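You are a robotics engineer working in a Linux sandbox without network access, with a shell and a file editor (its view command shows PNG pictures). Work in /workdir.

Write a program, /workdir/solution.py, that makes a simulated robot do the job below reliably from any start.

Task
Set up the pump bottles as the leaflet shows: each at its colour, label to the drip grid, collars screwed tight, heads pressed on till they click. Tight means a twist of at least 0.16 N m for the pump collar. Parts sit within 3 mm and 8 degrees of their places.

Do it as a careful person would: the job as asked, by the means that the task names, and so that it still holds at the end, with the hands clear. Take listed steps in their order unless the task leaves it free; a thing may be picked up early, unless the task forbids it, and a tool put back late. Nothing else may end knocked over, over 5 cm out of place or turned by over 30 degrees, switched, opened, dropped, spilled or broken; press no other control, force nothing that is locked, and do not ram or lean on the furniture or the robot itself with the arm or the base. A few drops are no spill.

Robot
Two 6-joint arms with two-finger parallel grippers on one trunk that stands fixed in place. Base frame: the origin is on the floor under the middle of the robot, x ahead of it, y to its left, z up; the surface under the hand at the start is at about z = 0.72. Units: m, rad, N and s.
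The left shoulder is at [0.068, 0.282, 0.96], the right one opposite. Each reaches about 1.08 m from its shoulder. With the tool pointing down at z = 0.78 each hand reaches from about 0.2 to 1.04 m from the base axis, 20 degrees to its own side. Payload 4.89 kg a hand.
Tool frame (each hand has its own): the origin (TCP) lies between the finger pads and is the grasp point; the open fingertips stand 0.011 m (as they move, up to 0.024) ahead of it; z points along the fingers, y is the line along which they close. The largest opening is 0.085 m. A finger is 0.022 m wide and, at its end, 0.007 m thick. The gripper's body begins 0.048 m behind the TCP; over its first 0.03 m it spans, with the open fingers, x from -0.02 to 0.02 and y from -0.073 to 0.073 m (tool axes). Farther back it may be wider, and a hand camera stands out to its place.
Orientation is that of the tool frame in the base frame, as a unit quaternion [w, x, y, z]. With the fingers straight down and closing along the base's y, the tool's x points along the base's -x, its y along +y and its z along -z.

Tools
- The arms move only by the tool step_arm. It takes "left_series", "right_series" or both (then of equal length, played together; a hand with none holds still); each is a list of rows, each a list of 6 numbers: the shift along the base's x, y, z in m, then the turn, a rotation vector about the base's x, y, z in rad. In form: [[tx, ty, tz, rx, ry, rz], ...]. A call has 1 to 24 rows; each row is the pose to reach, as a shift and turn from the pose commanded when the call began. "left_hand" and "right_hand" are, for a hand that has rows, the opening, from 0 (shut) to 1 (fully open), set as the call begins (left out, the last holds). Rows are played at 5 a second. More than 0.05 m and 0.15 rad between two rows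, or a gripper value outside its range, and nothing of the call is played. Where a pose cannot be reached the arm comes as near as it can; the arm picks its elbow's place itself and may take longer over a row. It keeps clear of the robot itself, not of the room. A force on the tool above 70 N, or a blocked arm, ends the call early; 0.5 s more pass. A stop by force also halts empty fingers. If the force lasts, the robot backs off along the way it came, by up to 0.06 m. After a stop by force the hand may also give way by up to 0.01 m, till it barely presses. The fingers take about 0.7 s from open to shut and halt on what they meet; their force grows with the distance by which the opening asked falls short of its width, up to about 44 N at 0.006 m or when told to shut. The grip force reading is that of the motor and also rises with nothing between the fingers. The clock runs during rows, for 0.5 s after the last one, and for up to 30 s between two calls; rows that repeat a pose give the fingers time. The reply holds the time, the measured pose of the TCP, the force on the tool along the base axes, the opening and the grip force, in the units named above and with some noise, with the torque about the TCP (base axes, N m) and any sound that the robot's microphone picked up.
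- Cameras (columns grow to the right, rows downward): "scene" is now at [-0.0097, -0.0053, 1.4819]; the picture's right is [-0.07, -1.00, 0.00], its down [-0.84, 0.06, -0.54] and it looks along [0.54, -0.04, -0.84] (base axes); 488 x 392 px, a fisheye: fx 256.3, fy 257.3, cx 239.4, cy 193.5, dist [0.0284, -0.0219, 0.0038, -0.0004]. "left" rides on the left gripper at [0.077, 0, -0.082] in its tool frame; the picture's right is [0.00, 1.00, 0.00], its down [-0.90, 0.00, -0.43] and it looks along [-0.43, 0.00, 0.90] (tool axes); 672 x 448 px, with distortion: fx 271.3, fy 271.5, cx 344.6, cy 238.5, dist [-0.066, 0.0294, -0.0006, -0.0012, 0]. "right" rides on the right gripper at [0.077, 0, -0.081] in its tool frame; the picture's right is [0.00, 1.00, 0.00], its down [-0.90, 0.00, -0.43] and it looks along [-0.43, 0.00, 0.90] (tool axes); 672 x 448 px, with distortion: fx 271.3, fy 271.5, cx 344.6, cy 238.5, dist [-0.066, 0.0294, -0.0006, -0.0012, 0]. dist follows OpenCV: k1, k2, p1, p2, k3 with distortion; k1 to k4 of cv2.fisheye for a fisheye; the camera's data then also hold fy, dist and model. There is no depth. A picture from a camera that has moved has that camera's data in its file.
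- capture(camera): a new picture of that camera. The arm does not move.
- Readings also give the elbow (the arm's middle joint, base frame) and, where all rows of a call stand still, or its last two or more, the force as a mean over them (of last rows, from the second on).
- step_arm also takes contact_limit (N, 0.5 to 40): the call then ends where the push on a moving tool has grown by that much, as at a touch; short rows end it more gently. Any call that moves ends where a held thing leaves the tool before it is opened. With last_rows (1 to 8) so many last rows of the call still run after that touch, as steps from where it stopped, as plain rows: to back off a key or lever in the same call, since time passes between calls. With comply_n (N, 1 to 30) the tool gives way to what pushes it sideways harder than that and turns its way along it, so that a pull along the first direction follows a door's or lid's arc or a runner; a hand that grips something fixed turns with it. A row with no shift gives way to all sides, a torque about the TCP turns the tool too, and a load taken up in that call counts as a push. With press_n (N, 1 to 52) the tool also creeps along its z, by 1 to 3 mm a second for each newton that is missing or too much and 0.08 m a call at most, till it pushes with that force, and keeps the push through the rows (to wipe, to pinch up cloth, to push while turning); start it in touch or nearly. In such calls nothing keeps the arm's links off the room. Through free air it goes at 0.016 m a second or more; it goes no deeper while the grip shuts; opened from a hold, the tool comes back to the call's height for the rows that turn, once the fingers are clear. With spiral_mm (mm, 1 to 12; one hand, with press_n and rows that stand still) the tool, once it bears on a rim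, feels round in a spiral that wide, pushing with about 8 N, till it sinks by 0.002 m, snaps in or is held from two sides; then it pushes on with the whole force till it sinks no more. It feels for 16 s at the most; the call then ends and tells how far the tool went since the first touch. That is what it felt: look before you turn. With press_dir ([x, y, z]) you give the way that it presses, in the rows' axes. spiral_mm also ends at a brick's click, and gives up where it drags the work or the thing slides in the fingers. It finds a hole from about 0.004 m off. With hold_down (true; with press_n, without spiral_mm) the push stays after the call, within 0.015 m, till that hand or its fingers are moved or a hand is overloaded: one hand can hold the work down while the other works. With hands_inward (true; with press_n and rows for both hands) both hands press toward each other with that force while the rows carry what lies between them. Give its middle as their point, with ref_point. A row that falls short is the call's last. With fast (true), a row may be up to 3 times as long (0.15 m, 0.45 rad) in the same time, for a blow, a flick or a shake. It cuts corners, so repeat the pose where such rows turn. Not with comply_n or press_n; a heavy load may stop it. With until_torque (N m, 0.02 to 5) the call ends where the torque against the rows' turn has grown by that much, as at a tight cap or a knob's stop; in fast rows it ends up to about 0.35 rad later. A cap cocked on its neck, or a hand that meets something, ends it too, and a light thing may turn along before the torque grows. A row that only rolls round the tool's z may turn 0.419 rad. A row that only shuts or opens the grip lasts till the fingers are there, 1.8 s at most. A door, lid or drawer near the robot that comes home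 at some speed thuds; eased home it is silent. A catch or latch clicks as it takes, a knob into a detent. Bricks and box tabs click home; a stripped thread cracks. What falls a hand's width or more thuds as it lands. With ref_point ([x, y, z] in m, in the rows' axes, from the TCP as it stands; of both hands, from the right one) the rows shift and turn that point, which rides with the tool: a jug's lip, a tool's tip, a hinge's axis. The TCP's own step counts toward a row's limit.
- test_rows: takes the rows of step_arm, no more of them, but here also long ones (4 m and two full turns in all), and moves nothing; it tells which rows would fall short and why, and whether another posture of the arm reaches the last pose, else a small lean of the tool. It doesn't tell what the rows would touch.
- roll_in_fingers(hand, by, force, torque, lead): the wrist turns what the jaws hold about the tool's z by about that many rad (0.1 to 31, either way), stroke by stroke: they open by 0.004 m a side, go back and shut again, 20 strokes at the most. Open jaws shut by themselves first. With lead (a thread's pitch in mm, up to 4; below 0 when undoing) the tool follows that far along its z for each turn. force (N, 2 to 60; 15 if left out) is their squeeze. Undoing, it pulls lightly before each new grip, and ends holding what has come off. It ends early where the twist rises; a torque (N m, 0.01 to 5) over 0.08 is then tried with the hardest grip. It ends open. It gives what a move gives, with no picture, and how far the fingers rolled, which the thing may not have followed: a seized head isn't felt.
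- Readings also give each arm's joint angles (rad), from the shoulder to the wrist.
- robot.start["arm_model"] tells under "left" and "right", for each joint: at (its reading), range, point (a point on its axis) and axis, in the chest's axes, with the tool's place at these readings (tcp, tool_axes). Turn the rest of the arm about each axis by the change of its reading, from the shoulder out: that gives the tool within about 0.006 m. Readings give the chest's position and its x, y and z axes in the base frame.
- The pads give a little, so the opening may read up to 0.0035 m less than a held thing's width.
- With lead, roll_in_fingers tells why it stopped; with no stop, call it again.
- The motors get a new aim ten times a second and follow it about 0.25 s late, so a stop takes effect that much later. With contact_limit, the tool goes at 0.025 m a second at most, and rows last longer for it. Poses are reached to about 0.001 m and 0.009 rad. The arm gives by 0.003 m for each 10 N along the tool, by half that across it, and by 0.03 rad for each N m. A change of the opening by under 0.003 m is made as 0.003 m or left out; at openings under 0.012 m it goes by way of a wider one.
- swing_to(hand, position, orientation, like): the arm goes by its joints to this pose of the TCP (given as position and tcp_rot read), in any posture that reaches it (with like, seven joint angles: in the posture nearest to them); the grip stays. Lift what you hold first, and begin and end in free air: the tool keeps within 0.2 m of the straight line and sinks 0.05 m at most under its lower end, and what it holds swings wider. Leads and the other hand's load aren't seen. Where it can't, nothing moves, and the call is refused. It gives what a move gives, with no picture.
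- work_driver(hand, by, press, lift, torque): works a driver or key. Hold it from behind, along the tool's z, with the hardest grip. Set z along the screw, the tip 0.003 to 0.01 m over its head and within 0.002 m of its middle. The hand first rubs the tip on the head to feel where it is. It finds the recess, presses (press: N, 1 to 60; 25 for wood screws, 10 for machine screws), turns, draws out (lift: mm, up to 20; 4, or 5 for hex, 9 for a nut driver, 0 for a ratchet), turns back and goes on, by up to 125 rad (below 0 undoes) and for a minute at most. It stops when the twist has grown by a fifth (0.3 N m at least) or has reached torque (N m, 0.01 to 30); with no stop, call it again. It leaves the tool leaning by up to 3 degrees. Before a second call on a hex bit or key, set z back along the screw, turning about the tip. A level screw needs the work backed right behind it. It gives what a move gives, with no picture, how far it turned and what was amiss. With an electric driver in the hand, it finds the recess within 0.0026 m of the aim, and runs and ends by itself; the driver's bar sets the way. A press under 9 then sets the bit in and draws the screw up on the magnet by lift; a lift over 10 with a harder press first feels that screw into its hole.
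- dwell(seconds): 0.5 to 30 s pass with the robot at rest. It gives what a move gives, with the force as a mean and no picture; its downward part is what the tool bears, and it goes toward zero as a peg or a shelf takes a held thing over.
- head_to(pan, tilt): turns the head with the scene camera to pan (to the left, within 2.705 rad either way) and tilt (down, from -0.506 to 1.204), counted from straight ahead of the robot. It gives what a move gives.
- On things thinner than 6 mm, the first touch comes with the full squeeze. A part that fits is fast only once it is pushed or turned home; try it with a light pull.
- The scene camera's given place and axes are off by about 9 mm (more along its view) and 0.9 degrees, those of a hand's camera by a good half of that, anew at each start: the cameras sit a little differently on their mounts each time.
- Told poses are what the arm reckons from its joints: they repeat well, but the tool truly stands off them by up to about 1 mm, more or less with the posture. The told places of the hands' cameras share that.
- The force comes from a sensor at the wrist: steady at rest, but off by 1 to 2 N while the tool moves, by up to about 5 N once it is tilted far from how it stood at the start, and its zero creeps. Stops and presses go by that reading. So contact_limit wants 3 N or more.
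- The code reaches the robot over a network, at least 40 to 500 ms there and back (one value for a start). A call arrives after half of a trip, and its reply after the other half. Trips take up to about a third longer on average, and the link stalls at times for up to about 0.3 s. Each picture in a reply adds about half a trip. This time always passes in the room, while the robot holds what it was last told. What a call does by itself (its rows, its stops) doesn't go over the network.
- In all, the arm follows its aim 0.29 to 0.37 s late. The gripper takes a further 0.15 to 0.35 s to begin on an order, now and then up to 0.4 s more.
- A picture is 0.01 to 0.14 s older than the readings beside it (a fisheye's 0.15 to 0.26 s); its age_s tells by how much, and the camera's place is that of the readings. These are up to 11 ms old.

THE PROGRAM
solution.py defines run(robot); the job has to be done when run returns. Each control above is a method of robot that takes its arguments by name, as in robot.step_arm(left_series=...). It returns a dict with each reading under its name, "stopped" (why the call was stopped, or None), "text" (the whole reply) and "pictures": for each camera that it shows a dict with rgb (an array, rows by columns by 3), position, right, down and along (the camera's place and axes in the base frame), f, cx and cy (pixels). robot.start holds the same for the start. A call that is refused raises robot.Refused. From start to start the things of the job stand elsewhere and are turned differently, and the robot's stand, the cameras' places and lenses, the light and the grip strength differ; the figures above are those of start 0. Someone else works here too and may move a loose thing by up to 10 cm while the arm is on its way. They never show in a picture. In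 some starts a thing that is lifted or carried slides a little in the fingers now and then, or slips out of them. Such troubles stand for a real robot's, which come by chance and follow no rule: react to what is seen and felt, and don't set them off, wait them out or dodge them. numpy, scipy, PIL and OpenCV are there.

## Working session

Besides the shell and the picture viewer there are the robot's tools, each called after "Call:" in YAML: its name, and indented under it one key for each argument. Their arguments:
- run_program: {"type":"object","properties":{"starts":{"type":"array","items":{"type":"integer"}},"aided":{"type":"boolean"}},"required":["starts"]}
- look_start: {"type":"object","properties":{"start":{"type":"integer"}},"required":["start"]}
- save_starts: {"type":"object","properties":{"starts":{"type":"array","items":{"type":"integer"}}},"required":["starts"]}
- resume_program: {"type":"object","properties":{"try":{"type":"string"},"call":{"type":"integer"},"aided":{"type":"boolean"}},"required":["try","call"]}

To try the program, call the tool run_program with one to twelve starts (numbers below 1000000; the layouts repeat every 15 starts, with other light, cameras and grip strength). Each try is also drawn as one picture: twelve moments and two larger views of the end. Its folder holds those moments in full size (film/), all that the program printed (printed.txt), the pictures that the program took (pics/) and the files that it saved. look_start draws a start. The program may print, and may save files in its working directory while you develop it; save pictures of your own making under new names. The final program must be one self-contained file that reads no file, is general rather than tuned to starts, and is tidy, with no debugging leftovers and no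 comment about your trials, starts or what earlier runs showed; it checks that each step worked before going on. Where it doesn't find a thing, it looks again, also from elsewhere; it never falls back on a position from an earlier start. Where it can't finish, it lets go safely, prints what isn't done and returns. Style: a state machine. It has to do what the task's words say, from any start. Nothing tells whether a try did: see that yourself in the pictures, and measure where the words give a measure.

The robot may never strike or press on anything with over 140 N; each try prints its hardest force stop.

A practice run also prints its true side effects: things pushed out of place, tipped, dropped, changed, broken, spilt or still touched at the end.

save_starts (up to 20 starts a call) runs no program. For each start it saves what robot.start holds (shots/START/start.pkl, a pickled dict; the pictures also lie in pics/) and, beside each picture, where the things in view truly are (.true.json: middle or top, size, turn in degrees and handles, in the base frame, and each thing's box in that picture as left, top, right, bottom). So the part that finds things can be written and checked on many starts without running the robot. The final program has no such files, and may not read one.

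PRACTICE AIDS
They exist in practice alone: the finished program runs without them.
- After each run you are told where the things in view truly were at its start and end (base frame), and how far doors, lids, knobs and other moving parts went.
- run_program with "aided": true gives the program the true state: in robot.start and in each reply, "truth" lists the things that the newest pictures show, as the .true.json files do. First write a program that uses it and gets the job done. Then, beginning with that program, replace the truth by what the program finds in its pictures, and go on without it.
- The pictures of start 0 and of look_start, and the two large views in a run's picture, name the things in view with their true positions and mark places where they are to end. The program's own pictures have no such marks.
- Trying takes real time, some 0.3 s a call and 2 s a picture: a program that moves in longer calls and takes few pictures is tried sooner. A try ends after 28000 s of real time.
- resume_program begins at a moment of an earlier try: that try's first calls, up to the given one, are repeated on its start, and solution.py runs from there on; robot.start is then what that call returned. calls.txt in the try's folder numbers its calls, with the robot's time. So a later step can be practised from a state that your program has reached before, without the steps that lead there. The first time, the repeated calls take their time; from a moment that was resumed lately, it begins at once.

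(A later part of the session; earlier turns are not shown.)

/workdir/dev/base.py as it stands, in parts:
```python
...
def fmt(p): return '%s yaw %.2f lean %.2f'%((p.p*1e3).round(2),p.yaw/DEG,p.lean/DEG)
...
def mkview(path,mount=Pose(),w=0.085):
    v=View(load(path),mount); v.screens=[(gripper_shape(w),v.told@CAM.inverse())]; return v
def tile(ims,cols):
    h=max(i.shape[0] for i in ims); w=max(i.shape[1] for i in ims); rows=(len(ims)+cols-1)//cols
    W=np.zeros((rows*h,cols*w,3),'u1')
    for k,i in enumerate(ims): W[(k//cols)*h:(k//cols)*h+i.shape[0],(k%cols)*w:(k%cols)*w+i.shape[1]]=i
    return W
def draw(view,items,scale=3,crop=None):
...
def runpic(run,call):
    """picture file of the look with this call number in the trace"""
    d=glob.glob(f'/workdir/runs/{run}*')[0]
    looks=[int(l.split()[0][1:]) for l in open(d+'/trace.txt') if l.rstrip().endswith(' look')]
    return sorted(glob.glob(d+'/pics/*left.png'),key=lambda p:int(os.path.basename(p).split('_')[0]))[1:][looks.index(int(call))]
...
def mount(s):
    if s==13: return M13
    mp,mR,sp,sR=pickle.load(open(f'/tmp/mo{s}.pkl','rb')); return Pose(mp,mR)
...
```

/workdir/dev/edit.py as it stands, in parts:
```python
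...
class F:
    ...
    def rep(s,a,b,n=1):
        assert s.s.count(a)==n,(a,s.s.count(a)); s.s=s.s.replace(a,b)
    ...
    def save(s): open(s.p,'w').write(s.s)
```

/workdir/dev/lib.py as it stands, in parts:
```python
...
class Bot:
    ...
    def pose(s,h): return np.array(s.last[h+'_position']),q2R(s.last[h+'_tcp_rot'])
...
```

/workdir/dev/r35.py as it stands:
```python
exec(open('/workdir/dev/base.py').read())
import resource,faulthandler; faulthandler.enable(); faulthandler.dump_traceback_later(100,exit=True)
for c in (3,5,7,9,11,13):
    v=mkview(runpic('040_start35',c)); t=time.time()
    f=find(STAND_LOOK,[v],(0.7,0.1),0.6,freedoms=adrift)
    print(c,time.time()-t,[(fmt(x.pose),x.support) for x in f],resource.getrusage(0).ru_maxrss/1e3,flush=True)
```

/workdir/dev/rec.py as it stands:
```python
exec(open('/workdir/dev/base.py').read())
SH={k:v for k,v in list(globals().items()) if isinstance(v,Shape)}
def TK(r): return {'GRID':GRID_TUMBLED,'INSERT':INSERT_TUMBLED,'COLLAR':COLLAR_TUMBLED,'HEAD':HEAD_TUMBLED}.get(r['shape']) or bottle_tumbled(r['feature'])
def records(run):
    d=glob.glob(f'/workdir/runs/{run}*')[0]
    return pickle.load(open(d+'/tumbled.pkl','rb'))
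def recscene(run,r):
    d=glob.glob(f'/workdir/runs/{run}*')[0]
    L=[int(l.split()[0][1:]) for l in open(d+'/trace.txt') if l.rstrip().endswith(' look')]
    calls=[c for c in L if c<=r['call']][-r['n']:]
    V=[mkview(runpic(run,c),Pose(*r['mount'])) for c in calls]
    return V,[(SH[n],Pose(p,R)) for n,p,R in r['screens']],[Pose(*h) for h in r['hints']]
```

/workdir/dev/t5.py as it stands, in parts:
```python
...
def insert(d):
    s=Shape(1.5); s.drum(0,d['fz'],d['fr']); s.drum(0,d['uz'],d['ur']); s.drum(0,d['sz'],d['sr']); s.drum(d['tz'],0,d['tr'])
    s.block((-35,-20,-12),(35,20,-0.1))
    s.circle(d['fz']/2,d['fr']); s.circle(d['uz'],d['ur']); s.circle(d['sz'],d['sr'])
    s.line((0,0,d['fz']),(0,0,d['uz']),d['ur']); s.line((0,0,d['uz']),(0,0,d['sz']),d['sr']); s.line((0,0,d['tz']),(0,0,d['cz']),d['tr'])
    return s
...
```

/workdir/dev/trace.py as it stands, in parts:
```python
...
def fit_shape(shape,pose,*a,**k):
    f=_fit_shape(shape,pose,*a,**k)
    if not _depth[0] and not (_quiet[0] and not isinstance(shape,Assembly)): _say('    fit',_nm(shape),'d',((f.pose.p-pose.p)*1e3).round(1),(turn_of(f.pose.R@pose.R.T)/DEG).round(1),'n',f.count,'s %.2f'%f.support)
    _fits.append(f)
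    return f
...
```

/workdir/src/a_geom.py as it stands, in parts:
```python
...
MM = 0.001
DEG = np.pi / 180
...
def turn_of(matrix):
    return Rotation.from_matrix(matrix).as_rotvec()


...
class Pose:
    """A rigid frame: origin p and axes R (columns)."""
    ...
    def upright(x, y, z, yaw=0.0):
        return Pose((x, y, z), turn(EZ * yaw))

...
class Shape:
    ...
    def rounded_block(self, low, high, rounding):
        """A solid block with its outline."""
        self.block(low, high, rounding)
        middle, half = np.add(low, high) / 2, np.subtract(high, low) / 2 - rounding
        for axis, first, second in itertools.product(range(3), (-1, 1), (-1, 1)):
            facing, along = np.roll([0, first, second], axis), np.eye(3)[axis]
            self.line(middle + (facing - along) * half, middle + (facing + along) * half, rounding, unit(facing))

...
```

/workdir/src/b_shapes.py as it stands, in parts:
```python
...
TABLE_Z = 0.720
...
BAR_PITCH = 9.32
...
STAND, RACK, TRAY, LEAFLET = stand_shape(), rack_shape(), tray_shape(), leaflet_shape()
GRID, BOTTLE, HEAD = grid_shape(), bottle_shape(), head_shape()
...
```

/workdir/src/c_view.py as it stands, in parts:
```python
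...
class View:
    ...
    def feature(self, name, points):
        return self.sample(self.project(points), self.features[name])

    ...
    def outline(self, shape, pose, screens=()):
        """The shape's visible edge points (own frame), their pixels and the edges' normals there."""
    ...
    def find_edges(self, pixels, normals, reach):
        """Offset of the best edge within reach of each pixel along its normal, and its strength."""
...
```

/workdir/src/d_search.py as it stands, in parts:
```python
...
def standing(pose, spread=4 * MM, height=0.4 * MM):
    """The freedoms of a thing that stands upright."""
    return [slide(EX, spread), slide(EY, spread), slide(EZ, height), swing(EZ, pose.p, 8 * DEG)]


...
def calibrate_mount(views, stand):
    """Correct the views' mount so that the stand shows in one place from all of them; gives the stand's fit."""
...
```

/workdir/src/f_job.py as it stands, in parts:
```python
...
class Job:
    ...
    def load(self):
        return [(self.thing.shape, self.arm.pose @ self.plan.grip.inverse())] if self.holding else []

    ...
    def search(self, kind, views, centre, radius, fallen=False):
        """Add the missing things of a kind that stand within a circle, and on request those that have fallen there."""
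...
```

```bash
cd /workdir && grep -n '' runs/040_start34/trace.txt | sed -n '/CHOOSE 1/,/SURVEY 2/p' | cut -c1-190
```

```text
52:CHOOSE 1 
53:APPROACH 1 drip grid in its frame
54:    plan 0.1s [859.9 440.6 723.8] y49.9 l0.0 heading 50 tilt -0 stretch 0.690 roll 0.68 cost 0.7 w 36.0
55:  #22 t84 r16 o=45  [859.9 441.  893.3] j0.68 F [0.0, 0.7, 0.7] Tz 0.00 o45.1 
56:  #23 look
57:    find GRID 0.9s [866.2 447.8 724.1] y49.9 l0.0 n302 s0.88
58:APPROACH 2 drip grid in its frame
59:    plan 0.0s [866.2 447.8 724.1] y-130.1 l0.0 heading 50 tilt -0 stretch 0.696 roll 0.67 cost 0.7 w 36.0
60:  #24 t87 r5 o=45  [866.6 447.2 892.5] j0.67 F [-0.1, 0.5, 0.3] Tz 0.01 o45.1 
61:  #25 look
62:    find GRID 0.9s [860.1 440.5 724.1] y49.9 l0.0 n302 s0.86
63:APPROACH 3 drip grid in its frame
64:    plan 0.0s [860.1 440.5 724.1] y-130.1 l0.0 heading 50 tilt -0 stretch 0.690 roll 0.68 cost 0.7 w 36.0
65:  #26 t90 r5 o=45  [861.  441.  893.2] j0.68 F [0.3, 0.4, 0.5] Tz 0.03 o45.1 
66:  #27 look
67:    find GRID 0.6s [860.2 440.4 724.1] y-130.1 l0.0 n302 s0.86
68:GRASP 1 drip grid in its frame
69:  #28 t97 r16  conta=5 [860.5 441.2 783.4] j0.68 F [0.3, 0.4, 1.2] Tz 0.03 o45.1 
70:  #29 look
71:    fit GRID d [-0.2 -0.9 -0.2] [0.  0.  0.1] n 302 s 0.03
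72:    fit GRID d [ 0.3  0.3 -0.7] [0. 0. 0.] n 604 s 0.47
73:  #30 t100 r4   [860.5 440.9 823.5] j0.68 F [-0.1, 0.3, 0.0] Tz 0.00 o45.1 
74:APPROACH 4 drip grid in its frame
75:    plan 0.0s [860.2 440.4 724.1] y-130.1 l0.0 heading 50 tilt -0 stretch 0.690 roll 0.68 cost 0.7 w 36.0
76:  #31 t102 r6 o=45  [860.6 440.2 892.5] j0.68 F [0.1, 0.6, 0.7] Tz 0.01 o45.1 
77:  #32 look
78:    find GRID 0.9s [900.4 423.2 724. ] y50.9 l0.0 n293 s0.89
79:APPROACH 5 drip grid in its frame
80:    plan 1.6s [900.4 423.2 724. ] y-129.1 l0.0 heading 21 tilt 30 stretch 0.625 roll 0.21 cost 10.1 w 43.5
81:  #33 t108 r10 o=52  [861.6 406.3 894. ] j0.23 F [-1.5, 0.6, 1.7] Tz -0.05 o52.4 
82:  #34 look
83:    find GRID 0.7s [894.1 416.3 723.4] y-129.0 l0.0 n306 s0.84
84:APPROACH 6 drip grid in its frame
85:    plan 1.3s [894.1 416.3 723.4] y-129.0 l0.0 heading 21 tilt 30 stretch 0.619 roll 0.22 cost 13.5 w 43.5
86:  #35 t112 r5 o=52  [855.2 398.9 894.3] j0.23 F [-0.8, 0.5, 1.4] Tz -0.01 o52.4 
87:  #36 look
88:    find GRID 0.6s [894.1 416.3 723.3] y-129.0 l0.0 n306 s0.84
89:GRASP 2 drip grid in its frame
90:  #37 t119 r16  conta=5 [881.1 408.9 790.5] j0.23 F [-1.0, 0.3, 2.5] Tz 0.01 o52.4 
91:  #38 look
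92:    fit GRID d [ 0.6 -0.2 -0.6] [ 0.  0. -0.] n 282 s 0.84
93:    fit GRID d [ 0.5 -0.1 -0.6] [ 0.  0. -0.] n 588 s 0.85
94:  #39 t123 r10  conta=5 [889.3 411.9 760.3] j0.22 F [-0.8, -0.1, 2.4] Tz 0.04 o52.4 
95:  #40 t125 r1 o=0  [889.3 411.1 763. ] j0.21 F [-1.3, -0.4, 7.5] Tz -0.02 o0.0 
96:  #41 t128 r1 o=52  [889.2 411.1 762.8] j0.21 F [-0.3, 0.4, 2.0] Tz 0.00 o53.2 
97:  #42 t129 r4   [878.9 407.4 800. ] j0.22 F [0.0, 0.2, 0.9] Tz 0.05 o53.2 
98:APPROACH 7 drip grid in its frame
99:    plan 1.2s [894.6 416.2 723.6] y-129.0 l0.0 heading 21 tilt 30 stretch 0.619 roll 0.22 cost 14.1 w 43.5
100:  #43 t133 r7 o=52  [856.1 399.2 894.1] j0.23 F [-0.3, 0.2, 1.8] Tz 0.02 o53.2 
101:  #44 look
102:    find GRID 0.5s [893.7 417.1 723.3] y-128.9 l0.0 n306 s0.84
103:GRASP 3 drip grid in its frame
104:  #45 t140 r16  conta=5 [879.9 409.1 791. ] j0.23 F [-0.2, 0.3, 2.0] Tz 0.05 o53.2 
105:  #46 look
106:    fit GRID d [ 0.7  0.1 -0.8] [0. 0. 0.] n 285 s 0.82
107:    fit GRID d [ 0.6  0.2 -0.8] [0. 0. 0.] n 590 s 0.84
108:  #47 t143 r10  conta=5 [889.1 413.2 760.5] j0.22 F [-1.2, 0.8, 1.7] Tz -0.04 o53.2 
109:  #48 t145 r1 o=0  [889.3 413.8 763.1] j0.21 F [-1.2, 1.5, 6.5] Tz 0.00 o0.0 
110:  #49 t148 r1 o=52  [889.1 413.8 763.3] j0.21 F [-0.4, 0.2, 1.7] Tz 0.02 o53.2 
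111:  #50 t149 r4   [878.9 409.2 800.3] j0.22 F [-1.2, 0.6, 1.9] Tz -0.03 o53.2 
112:APPROACH 8 drip grid in its frame
113:    plan 1.2s [894.4 417.2 723.6] y-128.8 l0.0 heading 21 tilt 30 stretch 0.619 roll 0.22 cost 12.0 w 43.5
114:  #51 t153 r7 o=52  [855.5 399.8 894.5] j0.23 F [-0.6, 0.6, 2.0] Tz -0.01 o53.2 
115:  #52 look
116:    find GRID 0.7s [894.8 395.6 723.5] y51.1 l0.0 n306 s0.81
117:APPROACH 9 drip grid in its frame
118:    plan 1.1s [894.8 395.6 723.5] y-128.9 l0.0 None
119:SURVEY 2 drip grid in its frame
```

```bash
cd /workdir && sed -n 1,132p src/d_search.py; cat src/c_view.py
```

```text
# ----------------------------------------------------------------------------------------------
# Finding things: spotted by their colours, then placed by their edges
# ----------------------------------------------------------------------------------------------

RANDOM = np.random.default_rng(0)
FLOORS = (TRAY_Z, TABLE_Z)
QUARTER_TURNS = tuple(Pose().spun(k * np.pi / 2) for k in (1, 2, 3))
BAR_SHIFTS = tuple(Pose((k * BAR_PITCH * MM, 0, 0)) for k in (-2, -1, 1, 2))


def ring(radius, z, count=8):
    angle = np.arange(count) * 2 * np.pi / count
    return [(radius * np.cos(a), radius * np.sin(a), z) for a in angle]


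def dots(xs, ys, zs):
    return list(lattice(xs, ys, zs))


class Clue:
    """A feature that is stronger, by about the full amount, at some points of a thing than at others (mm)."""

    def __init__(self, feature, inside, outside, full, needed=True):
        self.feature, self.least = feature, -np.inf if needed else 0.4
        self.points = np.array(inside + outside) * MM
        self.weights = np.r_[np.ones(len(inside)) / len(inside), -np.ones(len(outside)) / max(len(outside), 1)] / full

    def rate(self, view, origins, yaws):
        c, s = np.cos(yaws)[:, None], np.sin(yaws)[:, None]
        x, y, z = self.points.T
        points = origins[:, None] + np.stack([c * x - s * y, s * x + c * y, 0 * c + z], -1)
        return np.clip(view.feature(self.feature, points) @ self.weights, self.least, 1.5)


@dataclass(eq=False)
class Look:
    """How a thing looks. Its first clue doesn't depend on how it is turned."""
    shape: Shape
    clues: list
    yaws: range         # degrees: the turns that look different
    floors: tuple       # the heights at which it can stand
    support: float      # the share of its edges that must be found
    spacing: float      # how near two of them can stand
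    lookalikes: tuple = ()  # other poses, in its own frame, that are easily taken for the true one
    reaches: tuple = (5, 3, 2, 1.5)     # pixels: how far from where it was spotted its edges are sought
    grain: float = 2 * MM   # between the places at which it is sought


def bottle_look(colour):
    return Look(BOTTLE, [
        Clue(colour, ring(17, 98), ring(42, 98), 0.7),
        Clue("vivid", ring(14, 3), [], 0.8),
        Clue("dark", ring(3, 114, 4), ring(10, 114), 0.3, needed=False),
        Clue(colour, dots((-19, 0, 19), (-19, 19), 98) + dots((-19, 19), 0, 98),
             dots((-28, 28), (-12, 12), 98) + dots((-12, 12), (-28, 28), 98), 0.6),
        Clue("grey", dots((-13, 13), -22.7, (48, 64, 80)), dots((-20, 20), -22.7, (48, 64, 80)), 0.5, needed=False)],
        range(0, 360, 6), FLOORS, 0.5, 40 * MM, QUARTER_TURNS)


TABS = [dots((x - 14, x, x + 14), (1, 3), STAND_TOP) for x in POCKET_X]
STAND_LOOK = Look(STAND, [
    Clue("vivid", ring(2, STAND_TOP, 3), ring(27, STAND_TOP, 6), 0.7),
    *[Clue("vivid", tab, dots((x - 27, x + 27), 2, STAND_TOP) + dots(x, -22, STAND_TOP), 0.8)
      for tab, x in zip(TABS, POCKET_X)],
    Clue("dark", dots(POCKET_X, (22, 42), STAND_TOP), dots(POCKET_X, (-38, -48), STAND_FLOOR), 0.3, needed=False)],
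    range(0, 360, 2), (TABLE_Z,), 0.55, 130 * MM, reaches=(8, 5, 3, 2, 1.5))
GRID_LOOK = Look(GRID, [
    Clue("grey", ring(10, 14, 4), ring(45, 14), 0.7),
    Clue("grey", dots(range(-80, 81, 40), (-13, 13), 14), dots(range(-80, 81, 40), (-27, 27), 10), 0.9),
    *[Clue("grey", dots(side * np.array([86, 90, 93]), (-8, 8), 14),
           dots(side * np.array([98, 101, 105]), (-8, 8), 10), 0.8) for side in (-1, 1)]],
    range(0, 180, 3), FLOORS, 0.55, 100 * MM, BAR_SHIFTS)
INSERT_LOOK = Look(INSERT_TOP, [
    Clue("grey", ring(9, 2), ring(16, 0), 0.8),
    Clue("grey", dots(0, 0, (15, 28)), [], 0.9),
    Clue("dark", ring(16, 0), ring(3, 3, 3) + ring(1, 28, 3), 0.3)], range(1), (RACK_Z,), 0.55, 22 * MM)
COLLAR_LOOK = Look(COLLAR_TOP, [
    Clue("dark", ring(3.5, 17, 4), ring(11.3, 17), 1.4),
    Clue("grey", ring(11.3, 17), ring(23, 10), 0.6)], range(1), FLOORS, 0.6, 28 * MM)
HEAD_LOOK = Look(HEAD, [
    Clue("dark", ring(7, 13, 6), ring(20, 9), 0.7),
    Clue("dark", ring(18, 13, 12), ring(7, 13, 6) + ring(26, 13, 6), -0.3),
    Clue("grey", ring(6, 14, 6), ring(20, 9), 0.7),
    Clue("dark", dots(0, (-17, -21, -25), 13), dots((-8, 8), (-17, -21, -25), 13), 0.6)],
    range(0, 360, 6), FLOORS, 0.68, 20 * MM)
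TRAY_LOOK = Look(TRAY, [
    Clue("blue", ring(105, 4, 12), ring(200, 0, 12), 0.8),
    *[Clue("blue", dots(side * 110, (-120, -40, 40, 120), 8), dots(side * 130, (-120, -40, 40, 120), 8), 0.8)
      for side in (-1, 1)],
    Clue("blue", dots((-100, 0, 100), (-130, 130), 8), dots((-100, 0, 100), (-150, 150), 8), 0.8)],
    range(0, 180, 3), (TABLE_Z,), 0.4, 200 * MM, reaches=(8, 5, 3, 2, 1.5), grain=6 * MM)
LEAFLET_LOOK = Look(LEAFLET, [
    Clue("grey", ring(2, 14, 3), ring(45, 14, 12), 0.5),
    Clue("grey", dots(range(-200, 201, 50), 5, 9), dots(range(-200, 201, 50), -12, 0), 0.9),
    *[Clue("grey", dots(side * 203, 8, 14) + dots(side * 203, 23, 40), dots(side * 222, (5, 20), 0), 0.9)
      for side in (-1, 1)]],
    range(0, 360, 3), (TABLE_Z,), 0.4, 400 * MM, reaches=(8, 5, 3, 2, 1.5), grain=8 * MM)


def standing(pose, spread=4 * MM, height=0.4 * MM):
    """The freedoms of a thing that stands upright."""
    return [slide(EX, spread), slide(EY, spread), slide(EZ, height), swing(EZ, pose.p, 8 * DEG)]


def adrift(pose):
    """The freedoms of a thing as seen by a camera whose own pose is in doubt."""
    return standing(pose, 8 * MM, 8 * MM) + [swing(axis, pose.p, 1 * DEG) for axis in (EX, EY)]


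def places(centre, radius, grain, heights):
    offsets = np.arange(-radius, radius, grain)
    points = lattice(offsets, offsets, heights)
    return points[np.hypot(points[:, 0], points[:, 1]) < radius] + (centre[0], centre[1], 0)


def spot(look, view, centre, radius, screens, most=5):
    """The places within a circle at which a picture's colours best suit a thing, with their scores."""
    origins = places(centre, radius, look.grain, look.floors[0])
    middle = EZ * look.clues[0].points[0, 2]
    origins = origins[view.inside(view.project(origins + middle), 8)]
    yaws, score = np.zeros(len(origins)), np.ones(len(origins))
    for number, clue in enumerate(look.clues):
        if number == 1:
            best = np.argsort(-score)[:3000]
            best = np.repeat(best[view.sees(origins[best] + middle, screens)], len(look.yaws))
            origins, score, yaws = origins[best], score[best], np.resize(look.yaws, len(best)) * DEG
        rating = clue.rate(view, origins, yaws)
        origins, yaws, score = (a[rating > 0.3] for a in (origins, yaws, score * rating))
    spots = []
    while len(score) and len(spots) < most:


# ----------------------------------------------------------------------------------------------
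# Pictures, and fitting shapes to their edges
# ----------------------------------------------------------------------------------------------

def told_pose(picture):
    axes = np.column_stack([picture["right"], picture["down"], picture["along"]])
    return Pose(picture["position"], Rotation.from_matrix(axes).as_matrix())


class View:
    """A picture of a hand camera. The mount is the camera's true pose in its told pose."""

    def __init__(self, picture, mount, screens=()):
        self.rgb = np.asarray(picture["rgb"], np.float32)
        gain = np.clip(195 / max(np.percentile(self.rgb.mean(-1), 90), 1), 1, 3)
        self.smooth = cv2.GaussianBlur(self.rgb * np.float32(gain), (0, 0), 0.6)
        self.told = told_pose(picture)
        self.camera = self.told @ mount
        self.focal = np.array([picture["f"], picture["fy"]])
        self.centre = np.array([picture["cx"], picture["cy"]])
        self.dist = np.array(picture["dist"], float)
        self.size = np.array(self.rgb.shape[1::-1])
        self.screens = list(screens)

    @property
    def mount(self):
        return self.told.inverse() @ self.camera

    @cached_property
    def features(self):
        """Maps of how teal, purple, orange, blue, colourless and dark the picture is."""
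        level = np.log(self.smooth + 8)
        red, blue = level[..., 0] - level[..., 1], level[..., 2] - level[..., 1]
        maps = {"teal": ramp(-red - np.maximum(blue, 0), 0.18, 0.5),
                "purple": ramp(np.minimum(2 * red, blue), 0.12, 0.32),
                "orange": ramp(np.minimum(1.5 * red, -blue), 0.42, 0.58),
                "blue": ramp(np.minimum(-red, 1.3 * blue), 0.08, 0.18),
                "grey": 1 - ramp(np.hypot(red, blue), 0.1, 0.25),
                "dark": -level.mean(-1)}
        maps["vivid"] = np.max([maps[colour] for colour in COLOURS], axis=0)
        return maps

    def feature(self, name, points):
        return self.sample(self.project(points), self.features[name])

    def without(self, things):
        """This view with nothing counted as grey where these things or its own screens show."""
        kept = np.ones(self.rgb.shape[:2], np.float32)
        for shape, pose in (*self.screens, *things):
            points = pose.at(shape.skin)
            points = points[self.inside(self.project(points), -20)]
            radii = self.focal[0] * shape.grain / np.linalg.norm(points - self.camera.p, axis=1)
            for pixel, radius in zip(np.rint(self.project(points)).astype(int).tolist(), radii):
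                cv2.circle(kept, pixel, round(radius), 0, cv2.FILLED)
        view = copy(self)
        view.features = {**self.features, "grey": kept * self.features["grey"]}
        return view

    def patchiness(self, name, points, size):
        """How much a feature stands out at these points as a patch of about this size."""
        spread = size * self.focal[0] / (self.camera.p[2] - points[:, 2].mean())
        inner, outer = (cv2.GaussianBlur(self.features[name], (0, 0), share * spread) for share in (0.3, 1.0))
        pixels = self.project(points)
        return self.sample(pixels, inner - outer) * self.inside(pixels)

    def project(self, points, camera=None):
        local = (camera or self.camera).local(points)
        xy = np.clip(local[..., :2] / np.maximum(local[..., 2:], 1e-4), -3, 3)
        x, y = xy[..., 0], xy[..., 1]
        k1, k2, p1, p2, k3 = self.dist
        r2 = x * x + y * y
        gain = 1 + r2 * (k1 + r2 * (k2 + r2 * k3))
        bent = np.stack([x * gain + 2 * p1 * x * y + p2 * (r2 + 2 * x * x),
                         y * gain + 2 * p2 * x * y + p1 * (r2 + 2 * y * y)], -1)
        return bent * self.focal + self.centre

    def inside(self, pixels, border=3):
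        return np.all((pixels >= border) & (pixels <= self.size - 1 - border), axis=-1)

    def sample(self, pixels, image=None):
        image = self.smooth if image is None else image
        flat = np.asarray(pixels, np.float32).reshape(-1, 2)
        padded = np.resize(flat, (len(flat) // 1024 + 1, 1024, 2))
        values = cv2.remap(image, padded, None, cv2.INTER_LINEAR, borderMode=cv2.BORDER_REPLICATE)
        return values.reshape(-1, *image.shape[2:])[:len(flat)].reshape(*pixels.shape[:-1], *image.shape[2:])

    def sees(self, points, screens=()):
        """Which points lie in the picture with none of the known things before them."""
        seen = self.inside(self.project(points))
        for shape, pose in (*self.screens, *screens):
            seen &= ~shape.hides(pose.local(points), pose.local(self.camera.p), 1.2 * MM)
        return seen

    def outline(self, shape, pose, screens=()):
        """The shape's visible edge points (own frame), their pixels and the edges' normals there."""
        points, tangents = shape.edges(pose.local(self.camera.p))
        keep = self.sees(pose.at(points), screens)
        points, tangents = points[keep], tangents[keep]
        pixels = self.project(pose.at(points))
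        along = unit(self.project(pose.at(points + tangents * 1e-4)) - pixels)
        return points, pixels, along[:, ::-1] * (1, -1)

    def find_edges(self, pixels, normals, reach):
        """Offset of the best edge within reach of each pixel along its normal, and its strength."""
        offsets = np.arange(-reach - 1.5, reach + 1.6, 0.5)
        along = normals[:, ::-1] * (1, -1)
        line = pixels[:, None] + offsets[:, None] * normals[:, None]
        profile = sum(self.sample(line + side * along[:, None]) for side in (-1.2, 0, 1.2)) / 3
        slope = np.linalg.norm(profile[:, 2:] - profile[:, :-2], axis=-1)
        before, here, after = slope[:, :-2], slope[:, 1:-1], slope[:, 2:]
        offsets = offsets[2:-2]
        worth = np.where((here >= before) & (here > after), np.sqrt(here), 0) * np.exp(-0.7 * (offsets / reach) ** 2)
        best = np.arange(len(pixels)), worth.argmax(1)
        curve = np.minimum(before[best] - 2 * here[best] + after[best], -1e-6)
        found = offsets[best[1]] + 0.25 * (before[best] - after[best]) / curve
        strength = np.where(worth[best] > 0, here[best], 0)
        return np.where(strength > 0, found, 0), strength


@dataclass
class Fit:
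    """Outcome of a fit: the pose, how many edge points were expected and the share that was found."""
    pose: Pose
    count: int
    support: float

    @property
    def evidence(self):
        return self.count * (self.support - 0.35)


def fit_shape(shape, pose, views, freedoms, reaches=(5, 3, 2, 1.5), screens=(), mount_spread=None):
    """Move a shape within its freedoms until its edges lie on those of the pictures.

    With mount_spread the camera's mount is fitted along with it and the views are updated.
    """
    freedoms = np.array(freedoms)
    n = len(freedoms)
    amounts = np.zeros(n + (0 if mount_spread is None else 6))
    first_mount = views[0].mount

    def poses(x):
        if mount_spread is None:
            return pose.twisted(x[:n] @ freedoms), first_mount
        change = x[n:] * mount_spread
        return pose.twisted(x[:n] @ freedoms), first_mount @ Pose(change[:3], turn(change[3:]))

    def misses(x, matches):
        placed, mount = poses(x)
        return np.concatenate([np.sum((view.project(placed.at(points), view.told @ mount) - found) * normals, 1)
                               for view, points, normals, found in matches])

    for reach in reaches:
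        matches, strengths = [], []
        for view in views:
            points, pixels, normals = view.outline(shape, poses(amounts)[0], screens)
            if len(points):
                offsets, strength = view.find_edges(pixels, normals, reach)
                matches.append((view, points, normals, pixels + offsets[:, None] * normals))
                strengths.append(strength)
        if not matches:
            return Fit(pose, 0, 0.0)
        strength = np.concatenate(strengths)
        trust = np.clip((strength - 3) / 20, 0, 1)
        miss = misses(amounts, matches)
        slopes = np.column_stack([(misses(amounts + 1e-3 * e, matches) - miss) / 1e-3 for e in np.eye(len(amounts))])
        step = np.zeros(len(amounts))
        for scale in reach * np.array([0.8, 0.6, 0.4, 0.3, 0.25, 0.25]):
            weights = trust / (1 + ((miss + slopes @ step) / scale) ** 2) ** 2
            step = -np.linalg.solve(slopes.T * weights @ slopes + np.eye(len(step)), slopes.T * weights @ miss + amounts)
        amounts = amounts + step
        if mount_spread is not None:
            for view in views:
                view.camera = view.told @ poses(amounts)[1]
    found = (np.abs(misses(amounts, matches)) < 0.8) & (strength > 7)
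    return Fit(poses(amounts)[0], len(found), found.mean())
```

```bash
cd /workdir && python3 - <<'E'
import sys; sys.path.insert(0,'dev')
from edit import F
f=F('d_search.py')
f.rep('''        c, s = np.cos(yaws)[:, None], np.sin(yaws)[:, None]
        x, y, z = self.points.T
        points = origins[:, None] + np.stack([c * x - s * y, s * x + c * y, 0 * c + z], -1)
        return np.clip(view.feature(self.feature, points) @ self.weights, self.least, 1.5)
''','''        ratings, (x, y, z) = np.zeros(len(origins)), self.points.T
        for first in range(0, len(origins), 2000):
            batch = slice(first, first + 2000)
            c, s = np.cos(yaws[batch, None]), np.sin(yaws[batch, None])
            points = origins[batch, None] + np.stack([c * x - s * y, s * x + c * y, 0 * c + z], -1)
            ratings[batch] = view.feature(self.feature, points) @ self.weights
        return np.clip(ratings, self.least, 1.5)
''')
f.save()
E
python3 dev/r35.py; sed -n 1,52p runs/040_start34/trace.txt | grep -v '^  #' | cut -c1-200; cat dev/edit.py
```

```text
3 0.5718657970428467 [('[699.    99.25 723.02] yaw -143.46 lean 0.60', np.float64(0.9102990033222591))] 157.392
5 0.7696754932403564 [('[699.13 102.44 721.77] yaw -143.18 lean 0.40', np.float64(0.9083469721767594))] 161.216
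7 0.46015405654907227 [('[700.76 105.27 721.01] yaw -143.20 lean 0.32', np.float64(0.8477905073649754))] 161.216
9 0.3430173397064209 [] 161.216
11 0.5323865413665771 [('[697.79 103.47 723.35] yaw -143.24 lean 0.41', np.float64(0.8470066518847007))] 161.216
13 0.5605406761169434 [] 163.932
PARK 1 
SURVEY 1 
    find STAND+0 1.2s [710.9 194.7 704.4] y-118.1 l0.1 n611 s0.89
    find STAND+0 1.0s [709.8 192.3 705.3] y-118.1 l0.2 n611 s0.88
    find STAND+0 0.5s [708.2 190.9 704.3] y-118.1 l0.1 n543 s0.88
    find STAND+0 0.4s 
    find STAND+0 0.9s [712.6 190.8 707.6] y-118.1 l0.4 n347 s0.97
    find STAND+0 0.8s 
CALIBRATE 1 
    find STAND 0.3s [711.  194.7 704.4] y-118.1 l0.1 n611 s0.89
    find STAND 0.2s [709.8 192.3 705.3] y-118.1 l0.2 n611 s0.88
    find STAND 0.2s [708.2 190.9 704.4] y-118.1 l0.1 n543 s0.88
    find STAND 0.0s 
    find STAND 0.2s [712.6 190.8 707.6] y-118.1 l0.4 n347 s0.97
    find STAND 0.0s 
    find STAND 0.2s [709.2 199.1 705. ] y-118.2 l0.1 n611 s0.85
    find STAND 0.2s 
    find STAND 0.3s [703.9 189.1 705.3] y-118.1 l0.1 n611 s0.83
    find STAND 0.2s [707.8 193.1 704.3] y-118.1 l0.2 n611 s0.85
    fit STAND d [ 0.  0. -1.] [0. 0. 0.] n 4680 s 0.88
TAKE_STOCK 1 
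    find TRAY 1.2s [458.5 -16.5 720. ] y42.8 l0.0 n659 s0.71 | [905.5 402.3 719.1] y49.9 l0.0 n767 s0.64
    find LEAFLET 2.5s [804.1  36.8 720.3] y-138.9 l0.0 n425 s0.76
    find GRID 6.0s [859.9 440.6 723.8] y49.9 l0.0 n1184 s0.91
    find BOTTLE 5.0s [951.5 364.1 723.7] y-129.1 l0.0 n931 s0.79
    find BOTTLE 4.9s [905.2 308.5 723.7] y-129.2 l0.0 n752 s0.88
    find BOTTLE 6.2s [998.4 419.6 723.7] y-128.6 l0.0 n878 s0.79
    find INSERT_TOP 2.4s [ 468.3 -123.3  812.9] y0.0 l0.0 n317 s0.83 | [515.9 -79.  812.9] y0.0 l0.0 n259 s0.80 | [563.5 -34.8 813. ] y0.0 l0.0 n226 s0.81
    find COLLAR_TOP 2.0s [504.8  33.4 723.7] y-0.0 l0.0 n288 s0.92 | [454.7 -12.6 724. ] y-0.0 l0.0 n192 s0.94 | [405.  -58.5 724. ] y-0.0 l0.0 n192 s0.86
    find HEAD 3.3s [457.1  84.9 723.9] y-136.1 l0.0 n189 s0.98 | [357.1  -7.4 723.8] y-138.0 l0.0 n173 s1.00 | [407.   38.9 724. ] y-137.8 l0.0 n159 s0.92
CHOOSE 1 
import re
class F:
    def __init__(s,p): s.p='/workdir/src/'+p; s.s=open(s.p).read()
    def rep(s,a,b,n=1):
        assert s.s.count(a)==n,(a,s.s.count(a)); s.s=s.s.replace(a,b)
    def method(s,name,new):
        m=re.search(r'(    @staticmethod\n|    @property\n)?    def %s\(.*?(?=\n    def |\n    @|\n    # ----|\n\ndef |\n\n@|\n\n[A-Zc])'%name,s.s,re.S); assert m,name
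        s.s=s.s[:m.start()]+new+s.s[m.end()+(0 if new else 1):]
    def func(s,name,new):
        m=re.search(r'^def %s\(.*?(?=\n\n\n)'%name,s.s,re.S|re.M); assert m,name
        s.s=s.s[:m.start()]+new.rstrip('\n')+s.s[m.end():]
    def save(s): open(s.p,'w').write(s.s)
```

```bash
cd /workdir && cat > dev/r34.py <<'E'
exec(open('/workdir/dev/rec.py').read())
run='040_start34'
r=records(run)[0]; M=Pose(*r['mount']); print(fmt(M),turn_of(M.R)/DEG)
ims=[]
for c,p0 in ((23,(859.9,440.6,723.8,49.9)),(25,(859.9,440.6,723.8,49.9)),(32,(900.4,423.2,724,50.9)),(34,(900.4,423.2,724,50.9)),(44,(900.4,423.2,724,50.9)),(52,(901.4,403.2,724,50.9))):
    v=mkview(runpic(run,c),M,0.045)
    P=Pose.upright(*np.array(p0[:3])*MM,p0[3]*DEG); out=[]
    for k in (-2,-1,0,1,2):
        q=P@Pose((k*BAR_PITCH*MM,0,0)); f=fit_shape(GRID,q,[v],standing(q)); out.append(f)
    print(c,' '.join('%s n%d s%.2f'%((f.pose.p[:2]*1e3).round(1),f.count,f.support) for f in out))
    ims.append(draw(v,[(GRID,out[2].pose)],2,(220,60,460,400)))
save('/tmp/m.png',tile(ims,3))
E
python3 dev/r34.py
```

```text
Traceback (most recent call last):
  File "/workdir/dev/r34.py", line 3, in <module>
    r=records(run)[0]; M=Pose(*r['mount']); print(fmt(M),turn_of(M.R)/DEG)
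      ~~~~~~~^^^^^
  File "<string>", line 6, in records
FileNotFoundError: [Errno 2] No such file or directory: '/workdir/runs/040_start34/tumbled.pkl'
```

View /tmp/m.png

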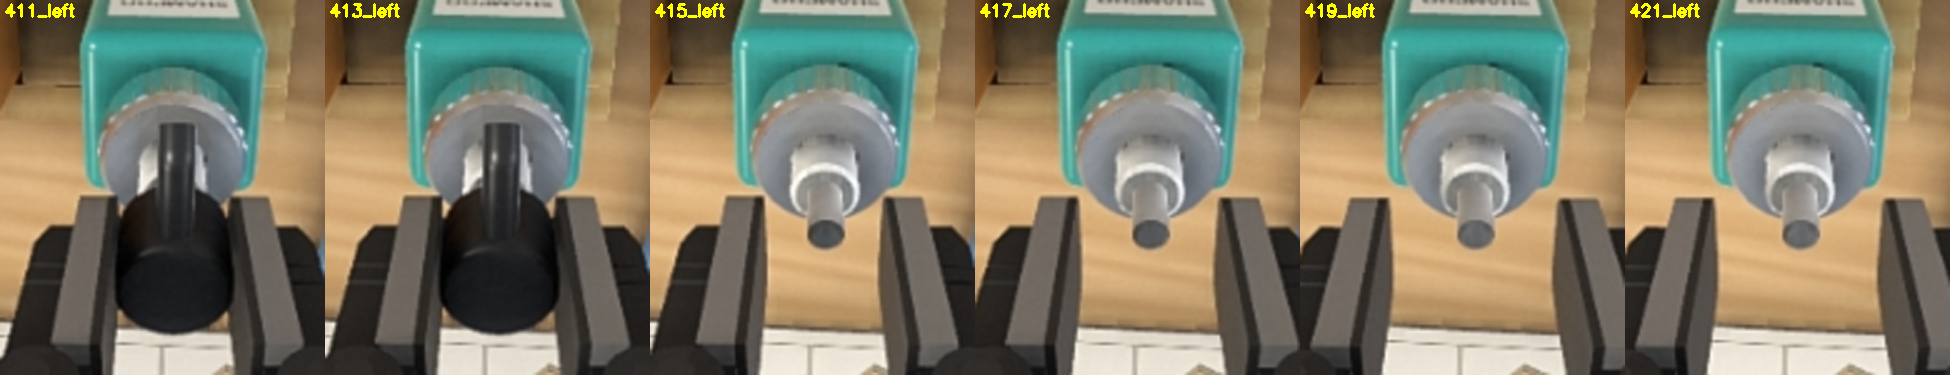

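```bash
cd /workdir && cat >> dev/base.py <<'E'
def runmount(run):
    f=f'/tmp/mount_{run}.pkl'
    if not os.path.exists(f):
        L=open(glob.glob(f'/workdir/runs/{run}*')[0]+'/trace.txt').read().split('TAKE_STOCK')[0]
        V=[mkview(runpic(run,c)) for c in re.findall(r'#(\d+) look',L)][-10:]
        m=re.search(r'find STAND\+0 \S+ \[ *(\S+) +(\S+) +\S+ *\] y(\S+)',L)
        fit=calibrate_mount(V,Pose.upright(float(m[1])*MM,float(m[2])*MM,TABLE_Z,float(m[3])*DEG))
        pickle.dump((V[0].mount.p,V[0].mount.R),open(f,'wb'))
    return Pose(*pickle.load(open(f,'rb')))
E
sed -i 's/r=records(run)\[0\]; M=Pose(\*r\[.mount.\])/M=runmount(run)/' dev/r34.py; python3 dev/r34.py
```

```text
[  0.21   0.37 -15.18] yaw 0.03 lean 0.02 [-0.02133802  0.00155074  0.03407156]
23 [848.2 426.4] n302 s0.78 [854.2 433.6] n302 s0.82 [860.2 440.7] n302 s0.87 [866.2 447.8] n302 s0.88 [872.2 455. ] n306 s0.83
25 [848.  426.2] n302 s0.75 [854.  433.3] n302 s0.81 [860.  440.5] n302 s0.85 [866.  447.6] n302 s0.84 [872.1 454.7] n302 s0.80
32 [888.7 408.9] n295 s0.84 [894.7 416.1] n290 s0.88 [900.4 423.2] n292 s0.89 [906.3 430.5] n281 s0.89 [912.3 437.8] n277 s0.81
34 [888.  408.9] n306 s0.83 [893.9 416.2] n306 s0.84 [899.7 423.4] n306 s0.79 [905.4 430.6] n306 s0.76 [911.2 437.7] n306 s0.70
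44 [887.6 409.7] n306 s0.82 [893.5 417. ] n306 s0.83 [899.3 424.2] n306 s0.79 [905.  431.4] n306 s0.74 [910.8 438.6] n306 s0.74
52 [888.7 388.3] n306 s0.77 [894.6 395.5] n306 s0.81 [900.5 402.8] n306 s0.83 [906.2 410. ] n306 s0.77 [912.  417.2] n306 s0.74
```

View /tmp/m.png

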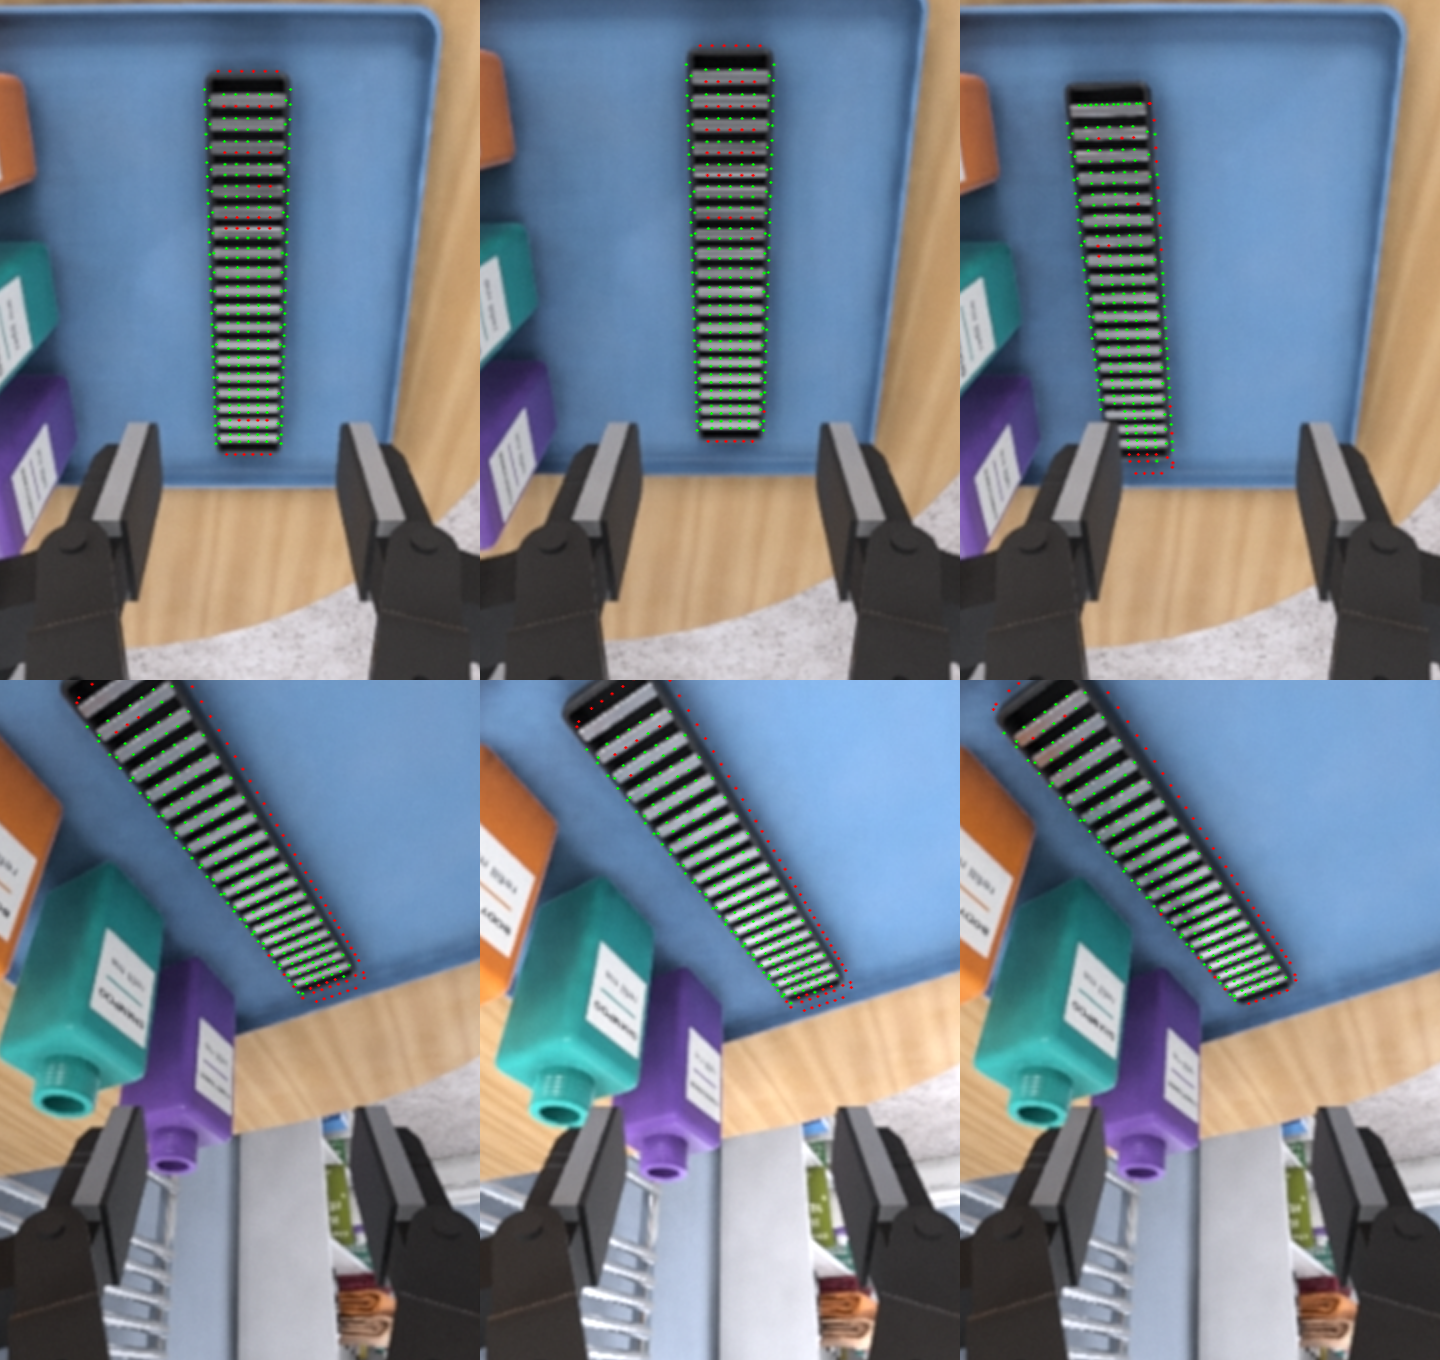

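```bash
cd /workdir && cat > dev/r34b.py <<'E'
exec(open('/workdir/dev/rec.py').read())
ims=[]
for run,c,p0 in (('040_start34',38,(894.6,416.2,723.8,51)),('040_start34',46,(894.4,417.2,723.8,51.2))):
    v=mkview(runpic(run,c),runmount(run),0.052)
    P=Pose.upright(*np.array(p0[:3])*MM,p0[3]*DEG); f=fit_shape(GRID,P,[v],standing(P))
    ims.append(draw(v,[(GRID,f.pose)],3,(100,0,480,300)))
save('/tmp/m.png',tile(ims[:1],1))
E
python3 dev/r34b.py
```

```text
(no output)
```

View /tmp/m.png

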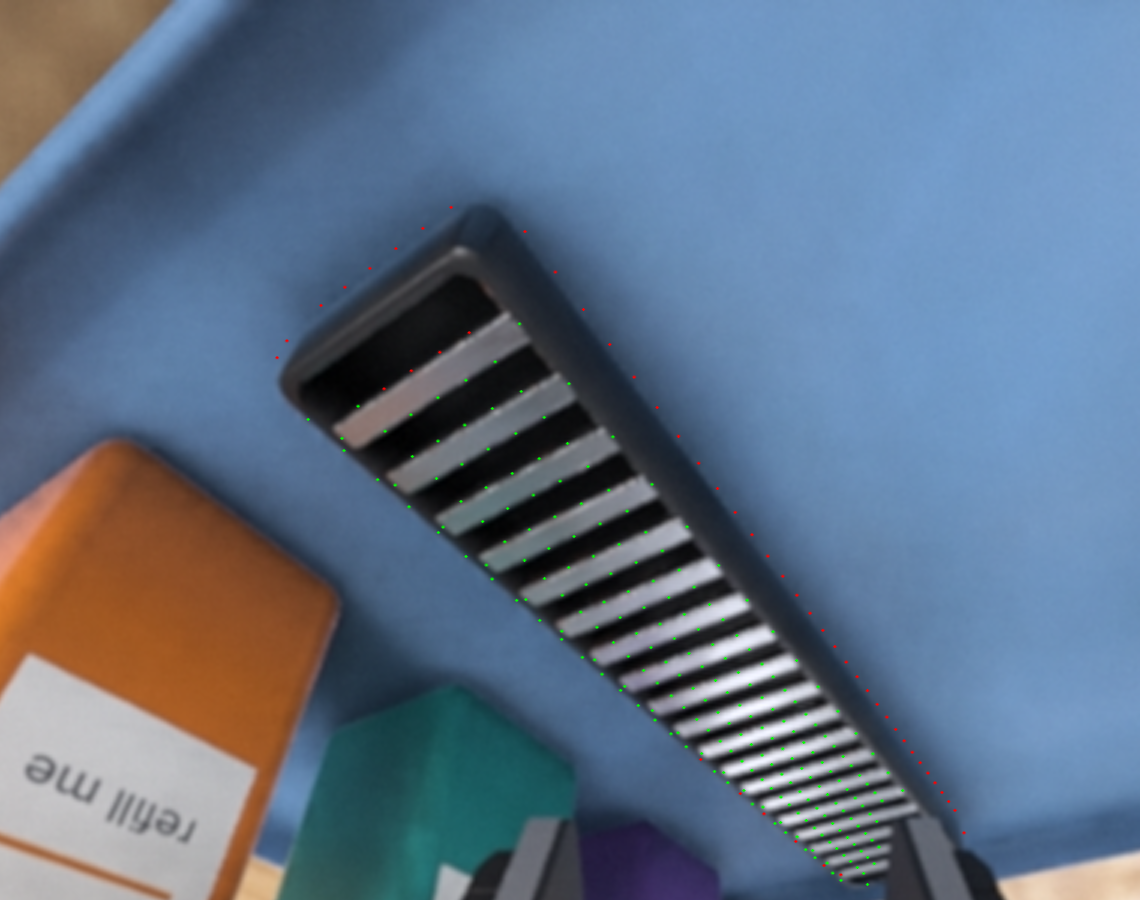

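```bash
cd /workdir && cat > dev/gridfit.py <<'E'
exec(open('/workdir/dev/rec.py').read())
data=[]
for d in sorted(glob.glob('/workdir/runs/0[34][90]_start*')):
    run=os.path.basename(d)
    if not run.startswith(('039','040')) or run.endswith('35'): continue
    T=open(d+'/trace.txt').read()
    m=list(re.finditer(r'#(\d+) look\n    find GRID \S+ \[ *(\S+) +(\S+) +(\S+) *\] y(\S+).*\nGRASP.*\n.*\n  #(\d+) look\n    fit GRID.* s (\S+)',T))
    m=[x for x in m if float(x[7])>0.6][0]
    M=runmount(run); P=Pose.upright(float(m[2])*MM,float(m[3])*MM,float(m[4])*MM,float(m[5])*DEG)
    L=re.findall(r'#(\d+) look',T)
    cs=[m[1],m[6]]+([L[0],L[5]] if 'GRASP 2 drip' not in T and 'APPROACH 3 drip' not in T else [])
    data.append((run,[runpic(run,c) for c in cs],M.p,M.R,P.p,P.R))
pickle.dump(data,open('/tmp/griddata.pkl','wb')); print(len(data),[len(d[1]) for d in data])
E
time python3 dev/gridfit.py
cat > dev/gridfit2.py <<'E'
exec(open('/workdir/dev/rec.py').read())
D=[]
for run,pics,mp,mR,p,R in pickle.load(open('/tmp/griddata.pkl','rb')):
    V=[mkview(x,Pose(mp,mR),0.045) for x in pics]; P=Pose(p,R)
    P=fit_shape(GRID,P,V[:2],standing(P,height=1*MM)).pose; D.append((run,V,P))
def frame(l,w,h,r):
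    s=Shape(2); s.rounded_block((-l,-w,0),(l,w,h),r); return s
def score(s,pr=False):
    e=[];sd=[]
    for run,V,P in D:
        for v in V:
            pts,px,nr=v.outline(s,P)
            if not len(px): continue
            off,st=v.find_edges(px,nr,2); ok=(np.abs(off)<0.6)&(st>7); end=np.abs(pts[:,0])>0.0925
            e+=list(ok[end]); sd+=list(ok[~end])
    return np.mean(e),np.mean(sd)
for r in (1,2,3,4):
    for l,w,h in ((95,18,14),(94.5,18,14),(94,18,14),(95,18,13),(95,17.5,14)):
        print(r,l,w,h,np.round(score(frame(l,w,h,r)),2),flush=True)
E
time python3 dev/gridfit2.py
```

```text
14 [4, 4, 4, 2, 4, 4, 4, 4, 4, 4, 2, 2, 4, 4]
1 95 18 14 [0.35 0.82]
1 94.5 18 14 [0.39 0.82]
1 94 18 14 [0.53 0.82]
1 95 18 13 [0.42 0.74]
1 95 17.5 14 [0.37 0.45]
2 95 18 14 [0.4  0.83]
2 94.5 18 14 [0.52 0.83]
2 94 18 14 [0.67 0.83]
2 95 18 13 [0.51 0.65]
2 95 17.5 14 [0.41 0.37]
3 95 18 14 [0.49 0.72]
3 94.5 18 14 [0.57 0.72]
3 94 18 14 [0.68 0.72]
3 95 18 13 [0.54 0.52]
3 95 17.5 14 [0.5  0.31]
4 95 18 14 [0.58 0.56]
4 94.5 18 14 [0.58 0.56]
4 94 18 14 [0.63 0.55]
4 95 18 13 [0.54 0.44]
4 95 17.5 14 [0.59 0.26]
real	0m35.474s
user	0m34.669s
sys	0m0.612s

real	0m7.330s
user	0m7.153s
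sys	0m0.264s
```

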